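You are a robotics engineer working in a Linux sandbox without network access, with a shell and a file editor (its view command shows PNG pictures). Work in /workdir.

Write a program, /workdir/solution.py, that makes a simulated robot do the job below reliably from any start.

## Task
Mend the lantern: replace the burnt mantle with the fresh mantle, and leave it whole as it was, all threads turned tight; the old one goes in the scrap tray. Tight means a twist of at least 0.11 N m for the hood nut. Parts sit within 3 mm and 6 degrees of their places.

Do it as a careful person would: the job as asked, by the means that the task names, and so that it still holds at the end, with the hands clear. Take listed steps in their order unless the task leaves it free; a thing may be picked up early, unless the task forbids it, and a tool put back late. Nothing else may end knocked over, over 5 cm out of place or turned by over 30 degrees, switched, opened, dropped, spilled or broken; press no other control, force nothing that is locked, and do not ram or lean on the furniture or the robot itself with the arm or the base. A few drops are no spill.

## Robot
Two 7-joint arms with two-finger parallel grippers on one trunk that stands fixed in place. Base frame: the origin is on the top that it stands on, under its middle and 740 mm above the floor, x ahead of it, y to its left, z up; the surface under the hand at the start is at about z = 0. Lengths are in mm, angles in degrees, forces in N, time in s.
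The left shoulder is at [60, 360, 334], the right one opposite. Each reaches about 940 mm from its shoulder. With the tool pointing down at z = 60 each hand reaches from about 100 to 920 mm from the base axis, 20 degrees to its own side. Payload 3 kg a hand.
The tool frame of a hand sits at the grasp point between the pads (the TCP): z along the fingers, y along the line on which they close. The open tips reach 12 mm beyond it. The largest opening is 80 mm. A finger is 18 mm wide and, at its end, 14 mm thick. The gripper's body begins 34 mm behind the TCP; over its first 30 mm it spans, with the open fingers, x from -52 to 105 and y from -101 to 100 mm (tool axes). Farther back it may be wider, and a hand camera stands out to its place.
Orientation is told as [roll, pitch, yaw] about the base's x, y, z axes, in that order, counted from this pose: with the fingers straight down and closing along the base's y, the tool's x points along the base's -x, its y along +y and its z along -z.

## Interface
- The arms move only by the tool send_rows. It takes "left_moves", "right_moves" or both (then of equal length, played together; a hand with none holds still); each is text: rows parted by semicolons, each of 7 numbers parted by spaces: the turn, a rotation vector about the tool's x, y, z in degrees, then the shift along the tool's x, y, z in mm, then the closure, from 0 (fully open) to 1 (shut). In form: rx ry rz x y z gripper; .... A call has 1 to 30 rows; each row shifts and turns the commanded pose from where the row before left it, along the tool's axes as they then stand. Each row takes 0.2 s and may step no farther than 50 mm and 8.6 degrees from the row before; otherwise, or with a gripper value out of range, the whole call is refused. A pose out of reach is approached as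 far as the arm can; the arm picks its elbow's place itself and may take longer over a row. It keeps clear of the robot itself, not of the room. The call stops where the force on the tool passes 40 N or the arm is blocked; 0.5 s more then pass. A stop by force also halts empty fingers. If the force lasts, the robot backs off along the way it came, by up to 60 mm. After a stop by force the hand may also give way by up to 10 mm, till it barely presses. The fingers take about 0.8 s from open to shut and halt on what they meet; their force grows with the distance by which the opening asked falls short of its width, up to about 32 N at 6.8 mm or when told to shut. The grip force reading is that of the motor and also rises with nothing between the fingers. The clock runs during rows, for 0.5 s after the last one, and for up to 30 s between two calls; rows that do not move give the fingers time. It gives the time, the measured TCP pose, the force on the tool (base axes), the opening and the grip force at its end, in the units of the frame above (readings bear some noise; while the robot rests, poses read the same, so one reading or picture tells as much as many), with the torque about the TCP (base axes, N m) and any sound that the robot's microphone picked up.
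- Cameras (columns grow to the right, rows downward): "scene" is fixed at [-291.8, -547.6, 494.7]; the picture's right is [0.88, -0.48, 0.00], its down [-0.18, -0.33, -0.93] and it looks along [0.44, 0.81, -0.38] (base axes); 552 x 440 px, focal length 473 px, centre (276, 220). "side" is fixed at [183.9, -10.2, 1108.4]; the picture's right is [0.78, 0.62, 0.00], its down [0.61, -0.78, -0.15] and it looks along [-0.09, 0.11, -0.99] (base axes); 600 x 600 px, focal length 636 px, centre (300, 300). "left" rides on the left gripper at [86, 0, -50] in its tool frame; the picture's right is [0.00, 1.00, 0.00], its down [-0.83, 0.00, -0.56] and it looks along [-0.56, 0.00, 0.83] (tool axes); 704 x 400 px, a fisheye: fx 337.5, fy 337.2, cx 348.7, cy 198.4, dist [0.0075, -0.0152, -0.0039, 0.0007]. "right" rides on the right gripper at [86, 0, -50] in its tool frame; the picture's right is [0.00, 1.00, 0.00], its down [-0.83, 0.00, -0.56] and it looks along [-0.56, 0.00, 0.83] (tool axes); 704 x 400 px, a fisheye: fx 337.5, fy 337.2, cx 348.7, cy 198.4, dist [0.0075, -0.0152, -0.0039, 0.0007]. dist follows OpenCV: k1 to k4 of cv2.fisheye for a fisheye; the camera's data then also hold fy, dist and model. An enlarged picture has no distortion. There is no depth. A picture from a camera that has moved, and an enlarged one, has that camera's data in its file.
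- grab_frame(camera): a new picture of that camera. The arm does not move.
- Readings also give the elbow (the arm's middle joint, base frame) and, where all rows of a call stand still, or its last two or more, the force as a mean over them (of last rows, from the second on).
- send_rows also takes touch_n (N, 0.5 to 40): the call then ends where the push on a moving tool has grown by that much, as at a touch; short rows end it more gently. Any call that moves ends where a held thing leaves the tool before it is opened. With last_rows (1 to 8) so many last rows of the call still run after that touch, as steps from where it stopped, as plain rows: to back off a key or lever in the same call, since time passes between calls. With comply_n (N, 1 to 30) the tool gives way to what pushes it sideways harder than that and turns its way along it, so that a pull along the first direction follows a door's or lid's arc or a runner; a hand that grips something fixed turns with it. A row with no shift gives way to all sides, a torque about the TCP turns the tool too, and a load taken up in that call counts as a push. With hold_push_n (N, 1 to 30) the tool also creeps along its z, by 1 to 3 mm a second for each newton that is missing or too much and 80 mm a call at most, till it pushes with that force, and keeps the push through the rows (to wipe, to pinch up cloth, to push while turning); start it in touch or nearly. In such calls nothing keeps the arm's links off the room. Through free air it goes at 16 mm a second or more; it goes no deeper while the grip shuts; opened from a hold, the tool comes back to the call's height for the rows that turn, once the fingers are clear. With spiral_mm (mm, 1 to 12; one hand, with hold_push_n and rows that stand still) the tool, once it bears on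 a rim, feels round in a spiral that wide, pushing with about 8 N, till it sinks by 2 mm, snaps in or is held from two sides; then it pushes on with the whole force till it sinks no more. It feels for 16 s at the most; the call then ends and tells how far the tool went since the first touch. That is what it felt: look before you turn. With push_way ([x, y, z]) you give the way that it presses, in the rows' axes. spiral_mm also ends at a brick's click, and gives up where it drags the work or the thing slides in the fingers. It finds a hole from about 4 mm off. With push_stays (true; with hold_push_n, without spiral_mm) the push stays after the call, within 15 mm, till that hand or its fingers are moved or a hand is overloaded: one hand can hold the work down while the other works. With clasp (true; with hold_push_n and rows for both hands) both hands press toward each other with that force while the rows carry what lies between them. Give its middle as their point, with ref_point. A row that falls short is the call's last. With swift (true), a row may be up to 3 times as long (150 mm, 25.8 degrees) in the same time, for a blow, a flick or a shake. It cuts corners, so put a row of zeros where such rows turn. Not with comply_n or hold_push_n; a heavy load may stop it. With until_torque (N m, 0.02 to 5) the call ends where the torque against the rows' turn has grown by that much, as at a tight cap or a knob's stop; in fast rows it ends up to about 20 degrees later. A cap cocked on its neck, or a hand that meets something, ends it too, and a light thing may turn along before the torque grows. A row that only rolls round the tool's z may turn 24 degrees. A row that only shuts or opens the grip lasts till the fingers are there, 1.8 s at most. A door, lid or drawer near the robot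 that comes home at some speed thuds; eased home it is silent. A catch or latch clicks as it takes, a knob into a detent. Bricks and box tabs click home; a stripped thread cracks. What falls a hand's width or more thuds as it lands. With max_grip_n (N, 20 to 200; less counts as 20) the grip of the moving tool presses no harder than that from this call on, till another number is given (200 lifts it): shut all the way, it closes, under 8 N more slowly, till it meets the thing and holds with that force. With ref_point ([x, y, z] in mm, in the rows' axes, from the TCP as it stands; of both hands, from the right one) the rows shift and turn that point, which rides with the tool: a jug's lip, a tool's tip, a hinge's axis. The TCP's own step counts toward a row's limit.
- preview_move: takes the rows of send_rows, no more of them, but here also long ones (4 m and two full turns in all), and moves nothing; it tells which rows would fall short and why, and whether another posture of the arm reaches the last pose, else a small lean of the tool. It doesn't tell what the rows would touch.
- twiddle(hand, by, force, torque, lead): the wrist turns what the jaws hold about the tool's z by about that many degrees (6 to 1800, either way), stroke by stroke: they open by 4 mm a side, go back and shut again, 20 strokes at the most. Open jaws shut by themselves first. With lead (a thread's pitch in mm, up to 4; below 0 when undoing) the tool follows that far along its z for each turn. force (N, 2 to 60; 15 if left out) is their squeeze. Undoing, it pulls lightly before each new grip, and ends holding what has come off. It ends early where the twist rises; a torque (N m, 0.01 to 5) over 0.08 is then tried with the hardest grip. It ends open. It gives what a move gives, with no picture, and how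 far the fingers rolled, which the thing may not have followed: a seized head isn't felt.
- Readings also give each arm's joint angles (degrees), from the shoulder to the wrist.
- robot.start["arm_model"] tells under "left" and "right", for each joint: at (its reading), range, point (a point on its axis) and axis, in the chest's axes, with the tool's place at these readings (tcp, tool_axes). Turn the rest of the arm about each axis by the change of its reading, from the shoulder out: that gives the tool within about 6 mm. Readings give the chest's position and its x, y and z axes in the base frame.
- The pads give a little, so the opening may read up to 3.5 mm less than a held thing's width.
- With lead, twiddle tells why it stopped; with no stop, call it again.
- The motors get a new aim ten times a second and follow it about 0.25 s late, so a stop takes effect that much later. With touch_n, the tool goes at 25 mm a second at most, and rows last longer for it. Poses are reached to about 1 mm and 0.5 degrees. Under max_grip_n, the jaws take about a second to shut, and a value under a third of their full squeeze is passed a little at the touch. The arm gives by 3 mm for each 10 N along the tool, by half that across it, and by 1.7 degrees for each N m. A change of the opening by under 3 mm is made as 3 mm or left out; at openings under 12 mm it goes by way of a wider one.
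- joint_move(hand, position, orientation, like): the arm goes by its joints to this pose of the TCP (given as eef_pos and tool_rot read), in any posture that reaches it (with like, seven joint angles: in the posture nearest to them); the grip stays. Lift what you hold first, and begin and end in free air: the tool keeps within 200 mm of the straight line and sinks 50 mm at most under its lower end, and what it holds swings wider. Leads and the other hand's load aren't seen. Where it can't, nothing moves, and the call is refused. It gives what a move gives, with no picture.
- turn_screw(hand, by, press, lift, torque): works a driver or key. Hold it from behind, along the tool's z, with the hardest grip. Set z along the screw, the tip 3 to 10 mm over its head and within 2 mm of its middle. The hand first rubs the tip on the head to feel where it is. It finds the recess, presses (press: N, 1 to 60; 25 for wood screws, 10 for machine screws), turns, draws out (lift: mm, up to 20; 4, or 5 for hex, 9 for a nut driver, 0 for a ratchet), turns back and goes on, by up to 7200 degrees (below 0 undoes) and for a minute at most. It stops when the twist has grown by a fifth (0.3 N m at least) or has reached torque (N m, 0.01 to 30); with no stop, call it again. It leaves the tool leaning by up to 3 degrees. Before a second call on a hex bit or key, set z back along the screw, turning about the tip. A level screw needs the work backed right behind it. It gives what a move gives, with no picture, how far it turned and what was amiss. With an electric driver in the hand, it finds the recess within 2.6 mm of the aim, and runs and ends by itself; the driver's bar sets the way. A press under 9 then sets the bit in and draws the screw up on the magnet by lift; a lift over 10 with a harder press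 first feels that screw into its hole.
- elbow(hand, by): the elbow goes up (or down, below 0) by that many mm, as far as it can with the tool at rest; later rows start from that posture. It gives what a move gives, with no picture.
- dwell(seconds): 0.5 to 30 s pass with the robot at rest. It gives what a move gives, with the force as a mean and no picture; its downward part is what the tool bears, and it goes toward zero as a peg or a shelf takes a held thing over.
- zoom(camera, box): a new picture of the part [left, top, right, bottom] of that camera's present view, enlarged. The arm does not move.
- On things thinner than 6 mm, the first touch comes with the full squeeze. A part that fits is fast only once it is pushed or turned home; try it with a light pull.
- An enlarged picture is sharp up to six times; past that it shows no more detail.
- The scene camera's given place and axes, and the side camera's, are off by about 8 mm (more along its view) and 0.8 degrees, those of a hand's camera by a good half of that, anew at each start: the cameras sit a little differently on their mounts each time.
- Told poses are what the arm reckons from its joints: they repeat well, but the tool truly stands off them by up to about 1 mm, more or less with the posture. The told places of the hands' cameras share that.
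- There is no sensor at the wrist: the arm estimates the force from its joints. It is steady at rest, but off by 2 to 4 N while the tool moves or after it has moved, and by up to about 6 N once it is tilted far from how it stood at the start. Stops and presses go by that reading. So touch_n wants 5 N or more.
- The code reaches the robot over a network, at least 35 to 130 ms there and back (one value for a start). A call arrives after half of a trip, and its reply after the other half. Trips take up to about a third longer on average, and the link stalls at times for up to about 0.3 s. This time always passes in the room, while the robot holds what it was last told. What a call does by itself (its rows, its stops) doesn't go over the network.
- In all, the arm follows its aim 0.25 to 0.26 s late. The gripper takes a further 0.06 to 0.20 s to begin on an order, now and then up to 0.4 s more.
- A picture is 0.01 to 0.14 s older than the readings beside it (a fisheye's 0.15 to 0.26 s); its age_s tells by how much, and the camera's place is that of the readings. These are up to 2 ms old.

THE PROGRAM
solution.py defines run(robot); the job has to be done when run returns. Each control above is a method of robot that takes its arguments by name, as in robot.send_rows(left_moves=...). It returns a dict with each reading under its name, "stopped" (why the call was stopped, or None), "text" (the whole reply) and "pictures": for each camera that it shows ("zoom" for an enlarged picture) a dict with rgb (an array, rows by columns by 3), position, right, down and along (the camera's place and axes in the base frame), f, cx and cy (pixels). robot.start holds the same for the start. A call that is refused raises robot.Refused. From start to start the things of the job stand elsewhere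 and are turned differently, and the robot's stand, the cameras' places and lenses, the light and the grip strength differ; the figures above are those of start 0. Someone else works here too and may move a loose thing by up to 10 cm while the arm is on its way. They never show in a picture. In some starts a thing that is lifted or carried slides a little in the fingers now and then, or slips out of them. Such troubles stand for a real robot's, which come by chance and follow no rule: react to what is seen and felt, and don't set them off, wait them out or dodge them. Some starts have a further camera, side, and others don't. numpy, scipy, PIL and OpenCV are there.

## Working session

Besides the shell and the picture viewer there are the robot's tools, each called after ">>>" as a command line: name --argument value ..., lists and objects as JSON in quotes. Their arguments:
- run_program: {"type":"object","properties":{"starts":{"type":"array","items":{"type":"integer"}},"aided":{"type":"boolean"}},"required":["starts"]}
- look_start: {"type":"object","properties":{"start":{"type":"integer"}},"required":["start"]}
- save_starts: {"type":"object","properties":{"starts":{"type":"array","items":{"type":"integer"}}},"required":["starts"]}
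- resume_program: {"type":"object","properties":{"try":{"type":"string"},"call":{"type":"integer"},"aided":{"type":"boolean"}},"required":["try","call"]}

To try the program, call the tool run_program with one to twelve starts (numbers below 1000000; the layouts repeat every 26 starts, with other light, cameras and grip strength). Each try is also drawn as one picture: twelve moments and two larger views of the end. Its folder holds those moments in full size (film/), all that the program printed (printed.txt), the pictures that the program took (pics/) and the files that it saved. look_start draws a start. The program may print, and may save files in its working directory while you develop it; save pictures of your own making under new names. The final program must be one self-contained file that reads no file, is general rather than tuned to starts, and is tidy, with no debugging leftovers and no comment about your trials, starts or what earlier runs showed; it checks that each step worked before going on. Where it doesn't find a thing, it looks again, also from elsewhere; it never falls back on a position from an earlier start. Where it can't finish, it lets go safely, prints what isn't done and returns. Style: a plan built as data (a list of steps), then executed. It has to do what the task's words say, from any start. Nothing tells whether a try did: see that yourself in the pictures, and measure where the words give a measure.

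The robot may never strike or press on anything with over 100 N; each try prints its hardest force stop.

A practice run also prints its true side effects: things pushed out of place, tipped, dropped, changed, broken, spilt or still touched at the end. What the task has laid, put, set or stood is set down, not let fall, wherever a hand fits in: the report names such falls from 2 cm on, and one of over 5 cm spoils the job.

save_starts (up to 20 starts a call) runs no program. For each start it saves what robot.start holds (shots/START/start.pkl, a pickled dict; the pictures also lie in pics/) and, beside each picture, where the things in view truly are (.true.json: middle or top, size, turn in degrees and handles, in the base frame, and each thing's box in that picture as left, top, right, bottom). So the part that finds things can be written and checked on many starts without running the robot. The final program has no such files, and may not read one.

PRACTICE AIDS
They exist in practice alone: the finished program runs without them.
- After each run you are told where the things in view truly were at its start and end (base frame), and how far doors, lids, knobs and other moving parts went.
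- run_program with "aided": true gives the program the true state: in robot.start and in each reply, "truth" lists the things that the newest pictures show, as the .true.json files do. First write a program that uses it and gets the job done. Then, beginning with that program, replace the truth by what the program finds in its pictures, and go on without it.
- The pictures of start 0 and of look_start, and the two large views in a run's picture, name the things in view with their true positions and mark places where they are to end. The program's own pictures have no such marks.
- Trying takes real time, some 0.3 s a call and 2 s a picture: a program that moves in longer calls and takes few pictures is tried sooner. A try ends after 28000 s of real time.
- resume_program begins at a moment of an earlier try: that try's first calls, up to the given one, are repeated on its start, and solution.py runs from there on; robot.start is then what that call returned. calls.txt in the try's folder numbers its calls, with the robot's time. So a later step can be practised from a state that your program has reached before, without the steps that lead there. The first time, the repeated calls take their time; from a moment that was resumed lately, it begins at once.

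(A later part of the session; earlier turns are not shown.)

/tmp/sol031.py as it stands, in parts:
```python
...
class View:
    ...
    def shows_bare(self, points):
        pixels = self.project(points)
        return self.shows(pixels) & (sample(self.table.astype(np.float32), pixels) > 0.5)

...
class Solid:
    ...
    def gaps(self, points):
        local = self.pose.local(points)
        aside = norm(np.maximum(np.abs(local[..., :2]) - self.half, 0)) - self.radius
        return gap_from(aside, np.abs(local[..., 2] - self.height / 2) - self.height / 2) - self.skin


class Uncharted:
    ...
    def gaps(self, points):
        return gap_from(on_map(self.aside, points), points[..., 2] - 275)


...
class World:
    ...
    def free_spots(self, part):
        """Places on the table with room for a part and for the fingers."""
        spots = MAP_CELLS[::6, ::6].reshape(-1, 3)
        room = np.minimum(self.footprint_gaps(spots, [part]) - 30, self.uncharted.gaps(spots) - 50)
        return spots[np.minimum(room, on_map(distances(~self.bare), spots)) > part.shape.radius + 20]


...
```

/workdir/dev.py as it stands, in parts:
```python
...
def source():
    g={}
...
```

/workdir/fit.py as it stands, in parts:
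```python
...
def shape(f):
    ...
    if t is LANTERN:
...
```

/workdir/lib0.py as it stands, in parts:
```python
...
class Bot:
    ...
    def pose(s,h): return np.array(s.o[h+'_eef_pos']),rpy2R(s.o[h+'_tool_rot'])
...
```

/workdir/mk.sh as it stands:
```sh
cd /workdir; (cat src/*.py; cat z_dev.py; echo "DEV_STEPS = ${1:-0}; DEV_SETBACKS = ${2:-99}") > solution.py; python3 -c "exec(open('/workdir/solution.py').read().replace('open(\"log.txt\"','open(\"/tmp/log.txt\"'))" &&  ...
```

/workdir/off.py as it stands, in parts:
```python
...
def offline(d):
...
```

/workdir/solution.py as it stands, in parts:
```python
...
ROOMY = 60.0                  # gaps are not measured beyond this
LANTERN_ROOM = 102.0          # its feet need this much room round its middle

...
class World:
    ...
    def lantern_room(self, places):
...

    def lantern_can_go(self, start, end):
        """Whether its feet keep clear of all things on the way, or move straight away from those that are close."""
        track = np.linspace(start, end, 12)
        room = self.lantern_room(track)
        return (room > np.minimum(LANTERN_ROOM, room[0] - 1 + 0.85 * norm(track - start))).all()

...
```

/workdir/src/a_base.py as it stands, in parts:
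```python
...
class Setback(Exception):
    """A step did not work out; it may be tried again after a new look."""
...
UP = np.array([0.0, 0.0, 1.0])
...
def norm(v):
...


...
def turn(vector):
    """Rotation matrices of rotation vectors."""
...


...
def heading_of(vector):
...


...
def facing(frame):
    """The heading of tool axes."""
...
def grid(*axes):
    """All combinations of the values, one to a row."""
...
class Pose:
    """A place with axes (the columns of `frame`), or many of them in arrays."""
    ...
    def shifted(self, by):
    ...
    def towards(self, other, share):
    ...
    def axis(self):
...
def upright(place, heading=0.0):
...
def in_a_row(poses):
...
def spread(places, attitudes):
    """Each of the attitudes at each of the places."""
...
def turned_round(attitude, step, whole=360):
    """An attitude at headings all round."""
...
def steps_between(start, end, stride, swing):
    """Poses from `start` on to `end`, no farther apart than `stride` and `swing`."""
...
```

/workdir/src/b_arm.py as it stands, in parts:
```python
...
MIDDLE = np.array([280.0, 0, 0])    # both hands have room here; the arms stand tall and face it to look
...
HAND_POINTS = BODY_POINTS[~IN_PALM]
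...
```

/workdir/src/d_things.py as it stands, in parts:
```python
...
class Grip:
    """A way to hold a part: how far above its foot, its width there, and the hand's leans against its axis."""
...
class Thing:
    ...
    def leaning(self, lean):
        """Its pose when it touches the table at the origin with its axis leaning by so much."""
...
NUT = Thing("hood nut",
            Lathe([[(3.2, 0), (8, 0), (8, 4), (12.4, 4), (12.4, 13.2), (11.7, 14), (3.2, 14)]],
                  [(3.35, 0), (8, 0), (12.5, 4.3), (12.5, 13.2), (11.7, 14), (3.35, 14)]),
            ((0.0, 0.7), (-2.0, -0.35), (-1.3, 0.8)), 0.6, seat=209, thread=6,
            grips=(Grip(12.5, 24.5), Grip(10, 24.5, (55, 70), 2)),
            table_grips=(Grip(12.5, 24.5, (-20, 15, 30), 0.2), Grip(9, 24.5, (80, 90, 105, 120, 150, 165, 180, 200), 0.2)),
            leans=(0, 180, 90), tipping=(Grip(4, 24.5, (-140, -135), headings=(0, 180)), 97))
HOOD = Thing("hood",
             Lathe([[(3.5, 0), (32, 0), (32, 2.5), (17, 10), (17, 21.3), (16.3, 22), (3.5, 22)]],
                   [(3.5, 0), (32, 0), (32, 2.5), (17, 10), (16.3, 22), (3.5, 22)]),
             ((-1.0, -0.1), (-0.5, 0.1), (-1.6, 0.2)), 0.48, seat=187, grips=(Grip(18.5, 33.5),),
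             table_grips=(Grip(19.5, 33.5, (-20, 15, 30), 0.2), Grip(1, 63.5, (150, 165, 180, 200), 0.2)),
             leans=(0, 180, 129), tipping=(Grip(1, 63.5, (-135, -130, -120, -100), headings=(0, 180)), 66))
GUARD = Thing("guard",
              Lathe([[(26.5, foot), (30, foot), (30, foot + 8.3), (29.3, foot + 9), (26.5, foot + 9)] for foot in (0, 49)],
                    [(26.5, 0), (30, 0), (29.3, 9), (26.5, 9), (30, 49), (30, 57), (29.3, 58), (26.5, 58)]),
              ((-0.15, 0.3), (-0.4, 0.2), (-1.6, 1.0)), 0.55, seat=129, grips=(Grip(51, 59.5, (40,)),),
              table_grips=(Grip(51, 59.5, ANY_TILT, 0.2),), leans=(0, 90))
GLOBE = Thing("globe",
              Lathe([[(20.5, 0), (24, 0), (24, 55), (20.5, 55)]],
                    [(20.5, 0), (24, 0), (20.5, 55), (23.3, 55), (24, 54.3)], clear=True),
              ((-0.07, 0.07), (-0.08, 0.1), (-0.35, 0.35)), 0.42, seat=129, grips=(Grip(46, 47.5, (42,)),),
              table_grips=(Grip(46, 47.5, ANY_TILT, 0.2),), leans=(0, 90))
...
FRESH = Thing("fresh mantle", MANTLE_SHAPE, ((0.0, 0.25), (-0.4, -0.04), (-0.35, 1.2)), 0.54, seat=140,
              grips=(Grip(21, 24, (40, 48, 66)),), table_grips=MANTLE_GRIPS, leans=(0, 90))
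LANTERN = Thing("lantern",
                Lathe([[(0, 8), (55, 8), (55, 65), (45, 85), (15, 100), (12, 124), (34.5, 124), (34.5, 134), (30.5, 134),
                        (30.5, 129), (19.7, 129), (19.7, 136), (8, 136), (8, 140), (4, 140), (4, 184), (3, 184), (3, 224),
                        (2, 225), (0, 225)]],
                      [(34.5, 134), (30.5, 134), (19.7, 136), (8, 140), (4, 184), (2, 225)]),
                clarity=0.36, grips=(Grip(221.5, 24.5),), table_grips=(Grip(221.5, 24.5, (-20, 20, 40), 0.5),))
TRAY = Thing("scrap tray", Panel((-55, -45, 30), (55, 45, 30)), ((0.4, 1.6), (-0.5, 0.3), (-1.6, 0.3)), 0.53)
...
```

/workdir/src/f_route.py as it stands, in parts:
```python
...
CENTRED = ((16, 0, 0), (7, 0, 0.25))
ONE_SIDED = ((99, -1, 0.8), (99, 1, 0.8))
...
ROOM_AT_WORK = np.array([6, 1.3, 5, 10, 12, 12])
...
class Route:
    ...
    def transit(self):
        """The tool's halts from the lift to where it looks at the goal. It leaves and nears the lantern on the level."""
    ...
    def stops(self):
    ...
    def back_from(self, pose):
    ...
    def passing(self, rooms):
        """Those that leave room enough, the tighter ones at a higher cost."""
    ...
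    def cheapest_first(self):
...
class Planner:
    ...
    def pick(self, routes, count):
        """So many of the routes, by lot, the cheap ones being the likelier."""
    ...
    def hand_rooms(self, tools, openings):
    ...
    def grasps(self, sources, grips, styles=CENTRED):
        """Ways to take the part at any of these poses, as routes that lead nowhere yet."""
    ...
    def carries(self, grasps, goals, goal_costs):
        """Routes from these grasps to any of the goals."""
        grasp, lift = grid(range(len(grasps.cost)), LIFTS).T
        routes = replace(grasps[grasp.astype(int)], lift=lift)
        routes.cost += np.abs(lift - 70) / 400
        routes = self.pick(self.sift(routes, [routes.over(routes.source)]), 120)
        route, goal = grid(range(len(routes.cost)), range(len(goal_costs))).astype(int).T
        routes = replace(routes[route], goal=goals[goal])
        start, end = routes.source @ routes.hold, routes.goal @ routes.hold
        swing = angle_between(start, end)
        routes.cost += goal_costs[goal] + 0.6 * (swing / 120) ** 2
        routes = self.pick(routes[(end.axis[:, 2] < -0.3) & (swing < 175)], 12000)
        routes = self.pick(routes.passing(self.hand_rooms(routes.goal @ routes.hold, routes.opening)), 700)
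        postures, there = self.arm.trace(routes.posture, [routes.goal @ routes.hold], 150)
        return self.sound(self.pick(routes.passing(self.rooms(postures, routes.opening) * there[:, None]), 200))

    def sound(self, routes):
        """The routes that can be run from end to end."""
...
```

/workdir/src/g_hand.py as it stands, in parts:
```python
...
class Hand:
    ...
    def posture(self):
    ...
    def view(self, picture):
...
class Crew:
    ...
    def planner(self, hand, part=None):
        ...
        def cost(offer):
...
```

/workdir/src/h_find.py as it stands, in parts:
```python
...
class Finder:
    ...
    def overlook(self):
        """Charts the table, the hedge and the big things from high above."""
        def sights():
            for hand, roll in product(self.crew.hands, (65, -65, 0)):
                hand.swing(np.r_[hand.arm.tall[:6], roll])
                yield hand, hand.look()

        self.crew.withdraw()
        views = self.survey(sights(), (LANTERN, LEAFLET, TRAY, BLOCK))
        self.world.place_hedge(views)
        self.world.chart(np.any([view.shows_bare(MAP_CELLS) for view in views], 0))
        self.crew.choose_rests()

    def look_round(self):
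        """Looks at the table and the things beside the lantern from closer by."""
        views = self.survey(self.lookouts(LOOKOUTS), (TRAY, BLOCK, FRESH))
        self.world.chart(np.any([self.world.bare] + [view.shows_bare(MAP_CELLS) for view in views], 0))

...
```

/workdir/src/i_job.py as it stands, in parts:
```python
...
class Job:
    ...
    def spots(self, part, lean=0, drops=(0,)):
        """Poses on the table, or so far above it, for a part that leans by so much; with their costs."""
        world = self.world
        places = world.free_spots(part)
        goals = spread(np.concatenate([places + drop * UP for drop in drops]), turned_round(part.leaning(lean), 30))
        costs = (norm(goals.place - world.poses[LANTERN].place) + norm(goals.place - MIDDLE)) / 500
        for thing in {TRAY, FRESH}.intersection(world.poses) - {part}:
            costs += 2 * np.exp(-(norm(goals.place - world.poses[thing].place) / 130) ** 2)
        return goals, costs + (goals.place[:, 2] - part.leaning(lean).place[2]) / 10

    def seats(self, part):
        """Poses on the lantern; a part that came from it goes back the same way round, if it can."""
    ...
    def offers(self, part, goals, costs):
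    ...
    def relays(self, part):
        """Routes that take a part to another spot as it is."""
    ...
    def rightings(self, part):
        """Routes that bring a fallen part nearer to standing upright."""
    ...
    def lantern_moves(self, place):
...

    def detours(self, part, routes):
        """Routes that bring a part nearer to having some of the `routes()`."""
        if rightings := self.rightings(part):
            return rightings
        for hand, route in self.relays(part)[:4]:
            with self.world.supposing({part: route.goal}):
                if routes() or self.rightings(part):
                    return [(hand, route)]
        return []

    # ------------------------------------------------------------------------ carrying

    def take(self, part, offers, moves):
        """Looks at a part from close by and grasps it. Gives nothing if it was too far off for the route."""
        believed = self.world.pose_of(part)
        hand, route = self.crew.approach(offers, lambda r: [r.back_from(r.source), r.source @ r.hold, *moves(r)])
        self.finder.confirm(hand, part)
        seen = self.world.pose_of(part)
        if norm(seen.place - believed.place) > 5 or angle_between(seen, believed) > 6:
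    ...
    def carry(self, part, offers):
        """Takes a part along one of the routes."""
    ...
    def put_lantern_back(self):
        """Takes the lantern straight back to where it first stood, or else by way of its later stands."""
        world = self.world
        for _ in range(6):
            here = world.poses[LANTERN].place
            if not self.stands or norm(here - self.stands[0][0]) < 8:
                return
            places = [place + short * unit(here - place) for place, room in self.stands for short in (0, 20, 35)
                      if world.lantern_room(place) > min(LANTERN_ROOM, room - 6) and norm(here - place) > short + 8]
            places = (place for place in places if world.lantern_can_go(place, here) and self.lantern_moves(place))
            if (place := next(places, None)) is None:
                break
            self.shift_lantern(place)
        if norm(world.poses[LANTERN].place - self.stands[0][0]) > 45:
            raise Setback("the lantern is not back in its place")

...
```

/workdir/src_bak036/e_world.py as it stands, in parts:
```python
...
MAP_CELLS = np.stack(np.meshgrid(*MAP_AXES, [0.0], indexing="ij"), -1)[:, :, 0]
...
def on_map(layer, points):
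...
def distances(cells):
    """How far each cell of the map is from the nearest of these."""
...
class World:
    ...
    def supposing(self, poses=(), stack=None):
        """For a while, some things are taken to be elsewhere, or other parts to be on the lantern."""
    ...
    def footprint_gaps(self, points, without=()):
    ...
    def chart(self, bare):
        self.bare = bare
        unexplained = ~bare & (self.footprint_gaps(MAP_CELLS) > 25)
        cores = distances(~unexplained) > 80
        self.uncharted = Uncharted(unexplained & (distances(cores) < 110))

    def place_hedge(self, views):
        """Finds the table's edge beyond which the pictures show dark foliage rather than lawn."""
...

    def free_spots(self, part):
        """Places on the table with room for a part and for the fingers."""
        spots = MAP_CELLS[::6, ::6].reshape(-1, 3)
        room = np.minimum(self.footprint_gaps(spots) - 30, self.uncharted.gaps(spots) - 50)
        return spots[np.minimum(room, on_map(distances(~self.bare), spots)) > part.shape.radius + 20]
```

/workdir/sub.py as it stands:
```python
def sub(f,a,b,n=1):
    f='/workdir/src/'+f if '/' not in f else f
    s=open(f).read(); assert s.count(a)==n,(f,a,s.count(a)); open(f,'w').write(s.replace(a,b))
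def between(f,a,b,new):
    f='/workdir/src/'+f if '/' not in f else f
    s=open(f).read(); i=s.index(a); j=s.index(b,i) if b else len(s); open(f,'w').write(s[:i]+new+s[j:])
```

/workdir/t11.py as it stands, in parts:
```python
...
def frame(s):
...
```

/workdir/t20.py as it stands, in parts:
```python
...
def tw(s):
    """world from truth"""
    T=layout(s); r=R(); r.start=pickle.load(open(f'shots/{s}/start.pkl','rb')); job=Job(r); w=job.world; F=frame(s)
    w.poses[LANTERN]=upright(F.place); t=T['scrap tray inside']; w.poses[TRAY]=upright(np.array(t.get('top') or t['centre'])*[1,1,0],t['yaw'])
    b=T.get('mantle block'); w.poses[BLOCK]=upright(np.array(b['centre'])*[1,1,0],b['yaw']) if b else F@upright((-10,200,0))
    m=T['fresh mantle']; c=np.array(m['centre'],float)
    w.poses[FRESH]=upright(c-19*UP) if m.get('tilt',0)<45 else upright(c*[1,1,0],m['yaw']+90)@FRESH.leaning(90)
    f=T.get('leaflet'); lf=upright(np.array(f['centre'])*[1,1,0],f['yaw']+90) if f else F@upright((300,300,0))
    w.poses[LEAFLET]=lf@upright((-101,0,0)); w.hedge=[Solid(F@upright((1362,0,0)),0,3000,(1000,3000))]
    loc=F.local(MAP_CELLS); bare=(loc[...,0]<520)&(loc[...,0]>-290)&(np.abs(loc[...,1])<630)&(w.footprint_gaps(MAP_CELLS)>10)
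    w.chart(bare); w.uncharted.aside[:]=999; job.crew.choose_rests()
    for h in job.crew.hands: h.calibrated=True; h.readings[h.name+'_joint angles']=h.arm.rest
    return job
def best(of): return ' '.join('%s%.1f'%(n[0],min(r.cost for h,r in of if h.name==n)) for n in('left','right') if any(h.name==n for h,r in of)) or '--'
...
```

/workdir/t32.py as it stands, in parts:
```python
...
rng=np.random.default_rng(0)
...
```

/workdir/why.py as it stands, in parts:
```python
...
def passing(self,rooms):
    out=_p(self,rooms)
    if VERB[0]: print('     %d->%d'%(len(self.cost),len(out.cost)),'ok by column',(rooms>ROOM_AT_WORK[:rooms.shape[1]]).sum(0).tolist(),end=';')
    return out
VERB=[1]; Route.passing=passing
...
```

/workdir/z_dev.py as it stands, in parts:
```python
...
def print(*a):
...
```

```bash
cd /workdir && cat > t43.py <<'E'
from t41 import *
import collections
for sh in ((0,0,0),(80,-30,0),(118,-43,0)):
    job=tw(0); w=job.world; w.poses[LANTERN]=w.poses[LANTERN].shifted(sh); hand=job.crew.hands[1]
    P=job.crew.planner(hand,FRESH); g=P.grasps(in_a_row([w.poses[FRESH]]),FRESH.table_grips,CENTRED+ONE_SIDED); g=g.cheapest_first()
    pl=w.free_spots(FRESH); pl=pl[norm(pl-w.poses[FRESH].place)<260]; print(sh,len(g.cost),g.cost[:3].round(1),'spots',pl[:,:2].astype(int).tolist())
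    if not len(g.cost): continue
    g=g[np.unique(np.linspace(0,len(g.cost)-1,12).astype(int))]
    I=grid(range(len(g.cost)),range(len(pl)),(-30,0,30),(30,70)); r=g[I[:,0].astype(int)]
    r=replace(r,lift=I[:,3],goal=Pose(pl[I[:,1].astype(int)],turn(np.outer(I[:,2],UP))@r.source.frame))
    ok=P.sound(r); print('  ',len(I),len(ok.cost))
    for x in ok[:5]: t=x.source@x.hold; print('    %.1f'%x.cost,x.goal.place[:2],'lift',x.lift,'sw%.0f'%heading_of(x.goal.frame[:,0]),'h%.0f o%d'%(facing(t.frame),x.opening),x.posture.round())
    C=collections.Counter()
    for x in r[rng.permutation(len(I))[:150]]:
        legs=[x.source@x.hold]+x.stops()+[x.back_from(x.goal)]; hit=None
        for k,(a,b) in enumerate(zip(legs,legs[1:])):
            for t in steps_between(a,b,25,20):
                G=[s.gaps(t.carry(HAND_POINTS)).min() for s in P.guarded[0]]+[t.carry(HAND_POINTS)[:,2].min()]
                if min(G)<6 and hit is None: i=int(np.argmin(G)); hit=(k,'table' if i==len(G)-1 else (*P.guarded[0][i].pose.place.astype(int).tolist(),P.guarded[0][i].radius))
        C[hit]+=1
    print('  ',C.most_common(6))
E
OMP_NUM_THREADS=1 python3 t43.py
```

```text
(0, 0, 0) 0 [] spots [[-40, 120], [-40, 150], [-40, 180], [-10, 120], [-10, 150], [-10, 180], [20, 120], [20, 150], [20, 180], [50, 150], [140, 480], [170, 450], [170, 480], [200, 360], [200, 390], [200, 420], [200, 450], [230, 360], [230, 390], [230, 420]]
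(80, -30, 0) 65 [3.1 3.3 3.4] spots [[-40, 120], [-40, 150], [-40, 180], [-10, 120], [-10, 150], [-10, 180], [20, 120], [20, 150], [20, 180], [50, 120], [50, 150], [80, 150], [140, 480], [170, 450], [170, 480], [200, 360], [200, 390], [200, 420], [200, 450], [230, 360], [230, 390], [230, 420]]
   1584 0
   [((1, (60, 359, 62, 0)), 67), ((1, (0, 0, 0, 54)), 49), ((1, (-18, 0, 0, 5)), 15), ((1, (0, 0, 100, 24)), 9), ((3, (0, 0, 0, 54)), 7), ((4, (-18, 0, 0, 5)), 3)]
(118, -43, 0) 75 [2.8 3.1 3.1] spots [[-40, 120], [-40, 150], [-40, 180], [-10, 120], [-10, 150], [-10, 180], [20, 120], [20, 150], [20, 180], [50, 120], [50, 150], [80, 150], [140, 480], [170, 450], [170, 480], [200, 360], [200, 390], [200, 420], [200, 450], [230, 360], [230, 390], [230, 420], [260, 180]]
   1656 0
   [((1, (60, 359, 62, 0)), 52), ((1, (0, 0, 0, 54)), 47), ((1, (-18, 0, 0, 5)), 20), ((1, (0, 0, 100, 24)), 11), ((3, (0, 0, 0, 54)), 4), ((3, (-18, 0, 0, 5)), 4)]
```

```bash
cd /workdir && cat > e.py <<'E'
from sub import *
between('e_world.py','    def free_spots','','''    def free_spots(self, part):
        """Places on the table with room for a part, and the room to spare at each."""
        spots = MAP_CELLS[::6, ::6].reshape(-1, 3)
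        spare = self.footprint_gaps(spots) - part.shape.radius
        seen = np.minimum(self.uncharted.gaps(spots) - 50, on_map(distances(~self.bare), spots))
        free = (spare > 18) & (seen > part.shape.radius + 20)
        return spots[free], spare[free]
''')
sub('e_world.py','''        self.bare = bare
        unexplained''','''        self.bare = bare | (norm(MAP_CELLS - self.poses[LANTERN].place) < 125)
        unexplained''')
between('i_job.py','        places = world.free_spots(part)','        for thing in {TRAY','''        places, spare = world.free_spots(part)
        goals = spread(np.concatenate([places + drop * UP for drop in drops]), turned_round(part.leaning(lean), 30))
        costs = (norm(goals.place - world.poses[LANTERN].place) + norm(goals.place - MIDDLE)) / 500
        costs += np.resize(np.repeat(np.maximum(55 - spare, 0) / 30, 12), len(costs))
''')
sub('h_find.py','''        self.world.place_hedge(views)
''','''        self.world.place_hedge(views)
        if LANTERN not in self.world.poses:
            raise Setback("the lantern is not seen from above")
''')
sub('/workdir/t43.py','pl=w.free_spots(FRESH);','pl=w.free_spots(FRESH)[0];')
sub('/workdir/t43.py',"'spots',pl[:,:2].astype(int).tolist()","'spots',len(pl)")
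E
python3 e.py; OMP_NUM_THREADS=1 python3 t43.py
```

```text
(0, 0, 0) 0 [] spots 52
(80, -30, 0) 65 [3.1 3.3 3.4] spots 69
   4968 37
    4.1 [110. 180.] lift 70.0 sw0 h-80 o40 [  86.   38.    6.  110.  139.    4. -149.]
    4.3 [260. 240.] lift 70.0 sw-30 h-80 o40 [  86.   38.    6.  110.  139.    4. -149.]
    4.3 [110. 180.] lift 30.0 sw0 h-80 o40 [  86.   38.    6.  110.  139.    4. -149.]
    5.1 [110. 180.] lift 70.0 sw0 h-70 o40 [  73.   39.   19.  112.  124.    3. -149.]
    5.1 [ 80. 180.] lift 70.0 sw0 h-70 o40 [  73.   39.   19.  112.  124.    3. -149.]
   [((1, (60, 359, 62, 0)), 46), ((1, (-18, 0, 0, 5)), 31), ((1, (0, 0, 0, 54)), 17), ((1, (270, 20, 0, 56)), 10), ((1, (270, 20, 0, 50)), 9), ((1, (0, 0, 100, 24)), 6)]
(118, -43, 0) 75 [2.8 3.1 3.1] spots 76
   5472 100
    3.7 [ 20. 210.] lift 70.0 sw30 h-85 o40 [  33.   55.   47.  117. -127.   18.   84.]
    3.9 [ 20. 210.] lift 30.0 sw30 h-85 o40 [  33.   55.   47.  117. -127.   18.   84.]
    4.8 [ 20. 210.] lift 70.0 sw30 h270 o40 [  59.   42.   21.  113. -123.    5.  103.]
    4.9 [-10. 210.] lift 70.0 sw30 h270 o40 [  59.   42.   21.  113. -123.    5.  103.]
    4.9 [ 20. 210.] lift 30.0 sw30 h270 o40 [  59.   42.   21.  113. -123.    5.  103.]
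   [((1, (60, 359, 62, 0)), 37), ((1, (-18, 0, 0, 5)), 28), ((1, (0, 0, 0, 54)), 16), (None, 9), ((3, (-18, 0, 0, 5)), 8), ((1, (308, 7, 0, 56)), 7)]
```

```bash
cd /workdir && cat > e.py <<'E'
from sub import *
sub('e_world.py','self.bare = bare | (norm(MAP_CELLS - self.poses[LANTERN].place) < 125)','self.bare = bare')
sub('h_find.py','''        if LANTERN not in self.world.poses:
            raise Setback("the lantern is not seen from above")
''','')
sub('h_find.py','''        self.world.chart(np.any([self.world.bare] + [view.shows_bare(MAP_CELLS) for view in views], 0))''',
'''        under_lantern = norm(MAP_CELLS - self.world.poses[LANTERN].place) < 125
        self.world.chart(np.any([self.world.bare, under_lantern] + [view.shows_bare(MAP_CELLS) for view in views], 0))''')
sub('/workdir/t20.py','w.chart(bare);','w.chart(bare|(norm(MAP_CELLS-F.place)<125));')
between('f_route.py','        routes.cost += goal_costs[goal]','        postures, there = self.arm.trace','''        routes.cost += goal_costs[goal] + 0.6 * (swing / 120) ** 2 + norm(end.place - start.place) / 600
        routes = self.pick(routes[(end.axis[:, 2] < -0.3) & (swing < 175)], 12000)
        routes = self.pick(routes.passing(self.hand_rooms(routes.goal @ routes.hold, routes.opening)), 2500)
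        start, end = routes.transit()[-2:]
        rooms = np.min([self.hand_rooms(start.towards(end, share), routes.opening) for share in (0.15, 0.4, 0.7)], 0)
        routes = self.pick(routes[(rooms > ROOM_AT_WORK[:2]).all(1)], 700)
''')
between('i_job.py','    def detours','    # ------------------------------------------------------------------------ carrying','''    def detours(self, part, routes, further=True):
        """Routes that bring a part nearer to having some of the `routes()`, at once or by a further detour."""
        if rightings := self.rightings(part):
            return rightings
        for rank, (hand, route) in enumerate(self.relays(part)[:3]):
            with self.world.supposing({part: route.goal}):
                if routes() or further and rank == 0 and self.detours(part, routes, False):
                    return [(hand, route)]
        return []

''')
E
python3 e.py && ./mk.sh 0 6 && (OMP_NUM_THREADS=1 timeout 570 python3 t33.py 1 0 26 52 78 104 > v/a.txt 2>&1 & OMP_NUM_THREADS=1 timeout 570 python3 t33.py 0 12 38 64 4 > v/b.txt 2>&1; wait; cat v/a.txt v/b.txt)
```

```text
ok
0 fresh:r12.0/o80>260,180 fresh:r1.9>350,90 [36s] 36s
0 fresh:r9.5>20,210 [10s] 10s
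0 fresh:r9.2>20,210 [16s] 16s
0 fresh:r9.7>20,210 [9s] 9s
0 fresh:r9.5>20,210 [12s] 12s
12 [3s] twl0.7 r0.7 hood :l3.1>350,-90 hood:l2.8>320,60 guard:l2.5>260,-150 globe:l3.2>320,180 burnt:r3.4>290,-60 burnt:r2.6>350,-30 burnt:l8.5>27,-174 fresh:r5.0 globe:l2.3 guard:l1.8 hood:r2.1 hood :l2.2 twl0.7 r0.7 211s
12 [3s] twl0.7 r0.7 hood :l3.0>320,0 hood:l2.8>320,-120 guard:r2.6>290,120 globe:l2.9>230,-180 burnt:l3.9>380,-30 burnt:l8.5>27,-174 fresh:r5.2 globe:l2.0 guard:r1.9 hood:l2.0 hood :r2.5 twl0.7 r0.7 115s
```

```bash
cd /workdir && cat > t44.py <<'E'
from t20 import *
job,D=offline('runs/036_start9'); w=job.world; w.uncharted.aside=D['aside']; here=w.poses[LANTERN].place; home=np.array([160,-198,0.])
print('room',w.lantern_room(np.linspace(home,here,6)).round(),w.lantern_can_go(home,here),best(job.lantern_moves(home)))
job,D=offline('runs/036_start22'); w=job.world; w.uncharted.aside=D['aside']; print(w.poses[GUARD].place,w.poses[GUARD].axis)
t=time.time(); routes=lambda: job.offers(GUARD,*job.seats(GUARD)); print(best(routes()),best(job.rightings(GUARD)),best(job.relays(GUARD)),best(job.detours(GUARD,routes)),time.time()-t)
for part in (GUARD,GLOBE,HOOD,NUT):
  for lean in part.leans[1:]:
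    out=[]
    for k in range(4):
        job=tw((1,5,14,20)[k]); w=job.world; w.stack={}; pl=w.free_spots(part); pl=pl[0][(pl[1]>40)&(norm(pl[0]-w.poses[LANTERN].place)<260)]; p=pl[w.random.integers(len(pl))]
        w.poses[part]=upright(p,47*k+20)@part.leaning(lean); out.append(best(job.rightings(part))+(' /'+best(job.relays(part))))
    print(part.name,lean,' | '.join(out),flush=True)
E
OMP_NUM_THREADS=1 python3 t44.py
```

```text
room [115. 129. 114. 104. 100. 102.] False r1.1
[ 348.9048284  -415.49683193   30.57039523] [ 0.19361211 -0.98107816  0.        ]
-- r6.4 l3.7 r4.8 r6.8 12.33737564086914
guard 90 -- /l2.1 r2.1 | l2.4 r3.0 /l1.7 r1.8 | l3.4 r2.7 /l1.8 r2.0 | -- /l1.9 r2.1
globe 90 -- /l2.1 r2.1 | l3.2 r4.4 /l1.7 r1.9 | l3.6 r3.0 /l1.8 r1.9 | -- /l2.0 r2.1
hood 180 -- /l2.0 r2.0 | -- /l1.8 r1.8 | -- /l2.0 r2.0 | -- /l2.1 r2.1
hood 129 l3.5 r3.6 /-- | l3.0 /l1.8 r1.8 | l3.2 r4.3 /l2.3 r2.0 | -- /l2.1 r2.6
hood nut 180 -- /-- | -- /-- | -- /-- | -- /--
hood nut 90 -- /l2.2 r2.2 | -- /l2.4 r2.3 | -- /l2.2 r2.3 | -- /l2.4 r2.7
```

```bash
cd /workdir && cat > e.py <<'E'
from sub import *
sub('d_things.py','''            table_grips=(Grip(12.5, 24.5, (-20, 15, 30), 0.2), Grip(9, 24.5, (80, 90, 105, 120, 150, 165, 180, 200), 0.2)),
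''','''            table_grips=(Grip(12.5, 24.5, (-20, 15, 30), 0.2), Grip(9, 24.5, (45, 55, 70, 90, 105), 0.2),
                         Grip(2.5, 24.5, (165, 180, 195), 0.2)),
''')
sub('e_world.py','''    def lantern_can_go(self, start, end):''','''    def lantern_can_go(self, start, end, wanted=LANTERN_ROOM + 8):''')
sub('e_world.py','np.minimum(LANTERN_ROOM, room[0]','np.minimum(wanted, room[0]')
sub('e_world.py','LANTERN_ROOM = 102.0          # its feet','LANTERN_ROOM = 95.0           # its feet')
sub('i_job.py','world.lantern_can_go(place, here) and','world.lantern_can_go(place, here, LANTERN_ROOM) and')
E
python3 e.py; cat > t45.py <<'E'
from t20 import *
for part,lean in ((NUT,180),(HOOD,180),(NUT,90),(GUARD,90)):
    job=tw(5); w=job.world; w.stack={}; w.poses[part]=upright((380,-100,0),20)@part.leaning(lean); print(part.name,lean,w.poses[LANTERN].place,w.poses[part].place.round(1))
    VERB[0]=1; job.crew.hands[0].calibrated=False; print(best(job.rightings(part))); VERB[0]=0
E
OMP_NUM_THREADS=1 python3 t45.py | sed 's/ok by column//g; s/  */ /g'
```

```text
hood nut 180 [ 160. -100. 0.] [ 380. -100. 14.]
 288->0 [144, 0]; 0->0 [0, 0, 0, 0, 0, 0]; 0->0 [0, 0, 0, 0, 0, 0]; 0->0 [0, 0, 0, 0, 0, 0]; 0->0 [0, 0]; 0->0 [0, 0, 0, 0, 0, 0]; 0->0 [0, 0, 0, 0, 0, 0];--
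hood 180 [ 160. -100. 0.] [ 380. -100. 22.]
 432->288 [288, 432]; 852->604 [852, 852, 801, 852, 633, 852]; 120->113 [113, 120, 120, 120, 113, 120]; 452->449 [450, 450, 449, 450, 450, 450]; 12000->0 [0, 11955]; 0->0 [0, 0, 0, 0, 0, 0]; 0->0 [0, 0, 0, 0, 0, 0];--
hood nut 90 [ 160. -100. 0.] [386.6 -97.6 12.4]
 36->16 [16, 36]; 774->509 [774, 774, 644, 774, 594, 774]; 120->120 [120, 120, 120, 120, 120, 120]; 480->472 [476, 476, 472, 476, 476, 476]; 0->0 [0, 0]; 0->0 [0, 0, 0, 0, 0, 0]; 0->0 [0, 0, 0, 0, 0, 0];--
guard 90 [ 160. -100. 0.] [407.3 -90.1 30. ]
 120->48 [48, 120]; 876->744 [876, 876, 783, 876, 835, 876]; 120->120 [120, 120, 120, 120, 120, 120]; 480->469 [474, 474, 469, 474, 474, 474]; 12000->8951 [8951, 11746]; 700->203 [348, 348, 339, 348, 203, 348]; 200->174 [193, 193, 189, 193, 178, 193];r2.6
```

```bash
cd /workdir && ls && wc -l src/*.py && cat mk.sh && cat sb2.sh && cat lg.sh
```

```text
dev.py
e.py
ex1.py
fit.py
lay.py
lg.sh
lib0.py
log.sh
mk.sh
mont.py
off.py
p.sh
pics
runs
sb.sh
sb2.sh
shots
show.py
solution.py
src
src_bak034
src_bak036
start0
sub.py
summ.py
t1.py
t10.py
t11.py
t12.py
t13.py
t14.py
t15.py
t16.py
t17.py
t18.py
t19.py
t2.py
t20.py
t21.py
t22.py
t23.py
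t24.py
t25.py
t26.py
t27.py
t28.py
t29.py
t3.py
t30.py
t31.py
t32.py
t33.py
t34.py
t35.py
t36.py
t37.py
t38.py
t39.py
t4.py
t40.py
t41.py
t42.py
t43.py
t44.py
t45.py
t5.py
t6.py
t7.py
t8.py
t9.py
v
why.py
z_dev.py
  148 src/a_base.py
  127 src/b_arm.py
  190 src/c_see.py
  118 src/d_things.py
  186 src/e_world.py
  205 src/f_route.py
  212 src/g_hand.py
  251 src/h_find.py
  456 src/i_job.py
 1893 total
cd /workdir; (cat src/*.py; cat z_dev.py; echo "DEV_STEPS = ${1:-0}; DEV_SETBACKS = ${2:-99}") > solution.py; python3 -c "exec(open('/workdir/solution.py').read().replace('open(\"log.txt\"','open(\"/tmp/log.txt\"'))" && echo ok
for d in $(ls -d runs/$1_start* | sort -V); do echo "== ${d##*_}"; grep -E '^##' $d/log.txt | awk '/setback|CRASH|not done|is mended/{ if (p!="") print "    in:" p; p=""; print substr($0,4,'${2:-150}'); next} /^## \[/{sub(/^## \[[^]]*\]/,""); p=$0}'; done
# lg.sh run start from to [width]
awk -v a=$3 -v b=$4 '{ if ($1 ~ /^[0-9]+$/) n=$1; if (n>=a && n<=b) print }' runs/$1_start$2/log.txt | grep -v ' zoom ' | sed 's/send_ /s /; s/  */ /g' | cut -c1-${5:-200}
```

```bash
cd /workdir && cat src/a_base.py src/b_arm.py
```

```text
"""Mend the lantern: swap the burnt mantle for the fresh one and rebuild the lantern.

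PLAN, at the end of the file, lists the steps. Everything is found with the hand cameras, by
matching the outlines of the known shapes. Arm and grasp are chosen by simulating the moves
against what was seen. Lengths are in mm and angles in degrees, in the base frame.
"""
from contextlib import contextmanager, suppress
from dataclasses import dataclass, replace
from functools import cached_property
from itertools import cycle, product

import cv2
import numpy as np
from scipy import ndimage, optimize
from scipy.sparse.csgraph import dijkstra
from scipy.spatial.transform import Rotation


class Setback(Exception):
    """A step did not work out; it may be tried again after a new look."""


class NoWay(Setback):
    """No safe move was found."""


# ---------------------------------------------------------------------------- geometry

UP = np.array([0.0, 0.0, 1.0])
FINGERS_DOWN = np.diag([-1.0, 1.0, -1.0])


def norm(v):
    return np.linalg.norm(v, axis=-1)


def unit(v):
    return v / np.maximum(norm(v), 1e-9)[..., None]


def turn(vector):
    """Rotation matrices of rotation vectors."""
    return Rotation.from_rotvec(vector, degrees=True).as_matrix()


def turn_vector(matrix):
    return Rotation.from_matrix(matrix).as_rotvec(degrees=True)


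def apply(matrix, vector):
    return np.einsum("...ij,...j->...i", matrix, vector)


def inverse(matrix):
    return np.swapaxes(matrix, -1, -2)


def compass(heading):
    """Level unit vectors that point along these headings."""
    angle = np.radians(heading)
    return np.stack([np.cos(angle), np.sin(angle), 0 * angle], -1)


def heading_of(vector):
    return np.degrees(np.arctan2(vector[..., 1], vector[..., 0]))


def tool_frame(heading, tilt):
    """Tool axes with the camera's side facing `heading` and the fingers leaning that way by `tilt`."""
    about_z = turn(np.multiply.outer(np.asarray(heading) - 180.0, UP))
    return about_z @ turn(np.multiply.outer(tilt, [0.0, 1.0, 0.0])) @ FINGERS_DOWN


def facing(frame):
    """The heading of tool axes."""
    return heading_of(frame[..., 1]) + 90


def grid(*axes):
    """All combinations of the values, one to a row."""
    return np.array(list(product(*axes)), float).reshape(-1, len(axes))


@dataclass
class Pose:
    """A place with axes (the columns of `frame`), or many of them in arrays."""
    place: np.ndarray
    frame: np.ndarray

    def __matmul__(self, inner):
        return Pose(self.place + apply(self.frame, inner.place), self.frame @ inner.frame)

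    def __getitem__(self, index):
        return Pose(self.place[index], self.frame[index])

    def undone(self):
        return Pose(-apply(inverse(self.frame), self.place), inverse(self.frame))

    def shifted(self, by):
        return Pose(self.place + by, self.frame)

    def local(self, points):
        return (points - self.place) @ self.frame

    def carry(self, points):
        """Where points, given in these axes, are in the base frame."""
        return self.place[..., None, :] + points @ inverse(self.frame)

    def towards(self, other, share):
        spin = turn(turn_vector(other.frame @ inverse(self.frame)) * share)
        return Pose(self.place + (other.place - self.place) * share, spin @ self.frame)

    @property
    def axis(self):
        return self.frame[..., 2]


def upright(place, heading=0.0):
    return Pose(np.array(place, float), turn(heading * UP))


def in_a_row(poses):
    return Pose(np.array([pose.place for pose in poses]), np.array([pose.frame for pose in poses]))


def spread(places, attitudes):
    """Each of the attitudes at each of the places."""
    place, attitude = grid(range(len(places)), range(len(attitudes.place))).astype(int).T
    return attitudes[attitude].shifted(places[place])


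def turned_round(attitude, step, whole=360):
    """An attitude at headings all round."""
    return in_a_row([upright((0, 0, 0), heading) @ attitude for heading in range(0, whole, step)])


def angle_between(one, other):
    return norm(turn_vector(other.frame @ inverse(one.frame)))


def steps_between(start, end, stride, swing):
    """Poses from `start` on to `end`, no farther apart than `stride` and `swing`."""
    needed = np.maximum(norm(end.place - start.place) / stride, angle_between(start, end) / swing)
    count = int(np.ceil(np.max(needed, initial=1)))
    return [start.towards(end, (step + 1) / count) for step in range(count)]


AS_IT_IS = upright((0, 0, 0))


# ---------------------------------------------------------------------------- the arms

MIDDLE = np.array([280.0, 0, 0])    # both hands have room here; the arms stand tall and face it to look
OUTWARD = -np.eye(7)[0]             # the change of posture that turns an arm away from the other
HAND_BOXES = np.array([((-19, 19), (-101, 101), (-60, -34)),    # x, y and z spans in the tool frame
                       ((-31, 31), (-100, 100), (-140, -58)),
                       ((-54, -31), (-30, 30), (-75, -39)),
                       ((28, 80), (-22, 22), (-95, -66)),
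                       ((72, 110), (-22, 22), (-78, -44))])
FINGER_BOXES = [((-9, 9), (0, 14), (-6, 12)), ((-10, 10), (0, 24), (-34, -16))]


def box_points(boxes, spacing):
    """Points on the faces of boxes."""
    found = []
    for spans in boxes:
        points = grid(*[np.linspace(a, b, int(np.ceil((b - a) / spacing)) + 1) for a, b in spans])
        found.append(points[np.isclose(points[:, :, None], spans).any((1, 2))])
    return np.concatenate(found)


BODY_POINTS = box_points(HAND_BOXES, 21)
IN_PALM = (np.abs(BODY_POINTS) < [20, 45, 57]).all(1)
HAND_POINTS = BODY_POINTS[~IN_PALM]
FINGER_POINTS = box_points(FINGER_BOXES, 10)


def jaw_points(openings):
    """Points on the fingers and on the palm between them: what has to come close to things."""
    one = FINGER_POINTS + np.multiply.outer(openings, [[0, 0.5, 0]])
    return np.concatenate([one, one * [1, -1, 1], np.tile(BODY_POINTS[IN_PALM], (len(one), 1, 1))], 1)


class Arm:
    """Kinematics of one arm for many postures at once, with its links as balls."""

    def __init__(self, start, name):
        model, chest = start["arm_model"][name], np.array(start["chest position"])
        self.name = name
        self.zero = np.array(model["at"], float)
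        self.low, self.high = np.array(model["range"], float).T
        self.points = np.array(model["point"]) + chest
        self.axes = unit(np.array(model["axis"], float))
        self.tcp = np.array(model["tcp"]) + chest
        self.frame = Rotation.from_matrix(np.array(model["tool_axes"]).T).as_matrix()
        self.base = self.points[0] * [1, 1, 0]
        self.tall = np.array([heading_of(MIDDLE - self.base) * self.axes[0, 2], -12, 0, 48, 0, 150, 0])
        self.rest = self.tall
        self.trail = [self.zero]      # the postures that it has lately been in
        self.shunned = []             # postures from which a route has failed
        _, shoulder, upper, elbow, wrist, _, flange = self.points
        a = self.axes
        forearm, inward = unit(a[4] * np.dot(a[4], wrist - elbow)), a[5] * a[0, 2]
        balls = [(1, shoulder + s * a[1], 62) for s in (-70, 0, 70)]
        balls += [(1, shoulder + s * a[1] - 70 * UP, 56) for s in (-28, 28)]
        balls += [(2, shoulder + s * (upper - shoulder), 62) for s in (0.35, 0.6, 0.85)]
        balls += [(3, elbow + s * a[3], 60) for s in (-50, 50)]
        balls += [(4, wrist - s * forearm, 60) for s in (330, 270, 210)]
        balls += [(4, wrist - s * forearm + 70 * inward, 42) for s in (160, 110, 60)]
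        balls += [(4, wrist + s * inward, 54) for s in (0, 70)]
        balls += [(5, flange - s * self.frame[:, 2], 52) for s in (50, 95, 135)]
        self.ball_link, self.ball_centre, self.ball_size = (np.array(column) for column in zip(*balls))

    def links(self, postures):
        """How each link is turned and shifted from where the model has it."""
        spin, shift = np.eye(3), np.zeros(3)
        spins, shifts = [], []
        for point, axis, angle in zip(self.points, self.axes, (postures - self.zero).T):
            step = turn(np.outer(angle, axis))
            shift = shift + apply(spin, point - step @ point)
            spin = spin @ step
            spins.append(spin)
            shifts.append(shift)
        return np.stack(spins, 1), np.stack(shifts, 1)

    def tool(self, postures):
        spins, shifts = self.links(postures)
        return Pose(spins[:, 6] @ self.tcp + shifts[:, 6], spins[:, 6] @ self.frame)

    def balls(self, postures):
        spins, shifts = self.links(postures)
        return apply(spins[:, self.ball_link], self.ball_centre) + shifts[:, self.ball_link]

    def follow(self, postures, tools, rounds=5):
        """Least joint motion to the tool poses; gives the postures and which of them got there."""
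        for _ in range(rounds):
            spins, shifts = self.links(postures)
            tcp = spins[:, 6] @ self.tcp + shifts[:, 6]
            miss = np.c_[(tools.place - tcp) / 300,
                         np.radians(turn_vector(tools.frame @ inverse(spins[:, 6] @ self.frame)))]
            axes = apply(spins, self.axes)
            arms = tcp[:, None] - apply(spins, self.points) - shifts
            jacobian = np.concatenate([np.cross(axes, arms) / 300, axes], 2)
            step = apply(jacobian, np.linalg.solve(inverse(jacobian) @ jacobian + 1e-3 * np.eye(6), miss[..., None])[..., 0])
            step /= np.maximum(1, np.abs(step).max(1) / 0.4)[:, None]
            postures = np.clip(postures + np.degrees(step), self.low, self.high)
        return postures, norm(miss) < 0.004

    def trace(self, postures, legs, stride):
        """Follows straight lines through the tool poses in turn."""
        for end in legs:
            for tools in steps_between(self.tool(postures), end, stride, 10 + stride / 5):
                postures, there = self.follow(postures, tools, 4)
        return postures, there

    def reach(self, tools, random):
        """Postures for the tool poses, from many first guesses; gives them and the pose that each belongs to."""
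        index = np.resize(np.arange(len(tools.place)), min(60 * len(tools.place), 1200))
        postures = random.normal([0, -10, 0, 125, 0, 60, -45], [0, 30, 50, 0, 60, 0, 80], (len(index), 7))
        postures[:, 0] = heading_of(tools.place[index] - self.base) * self.axes[0, 2] - postures[:, 2]
        postures, there = self.follow(np.clip(postures, self.low, self.high), tools[index], 24)
        return postures[there], index[there]

    def slack(self, postures):
        """Degrees left to the nearest joint limit; a stretched elbow counts as a limit."""
        to_limit = np.minimum(postures - self.low, self.high - postures).min(1)
        return np.minimum(to_limit, postures[:, 3] - 38)

    def own_gap(self, postures):
        """The least room between the arm's shoulder end and its forearm or hand."""
        balls, inner, outer = self.balls(postures), self.ball_link < 3, self.ball_link > 3
        apart = norm(balls[:, inner, None] - balls[:, None, outer][:, :, 2:]) - self.ball_size[outer][2:]
        local = self.tool(postures).undone().carry(balls[:, inner])[:, :, None]
        to_hand = norm(local - np.clip(local, HAND_BOXES[..., 0], HAND_BOXES[..., 1]))
        return (np.minimum(apart.min(2), to_hand.min(2)) - self.ball_size[inner]).min(1)
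```

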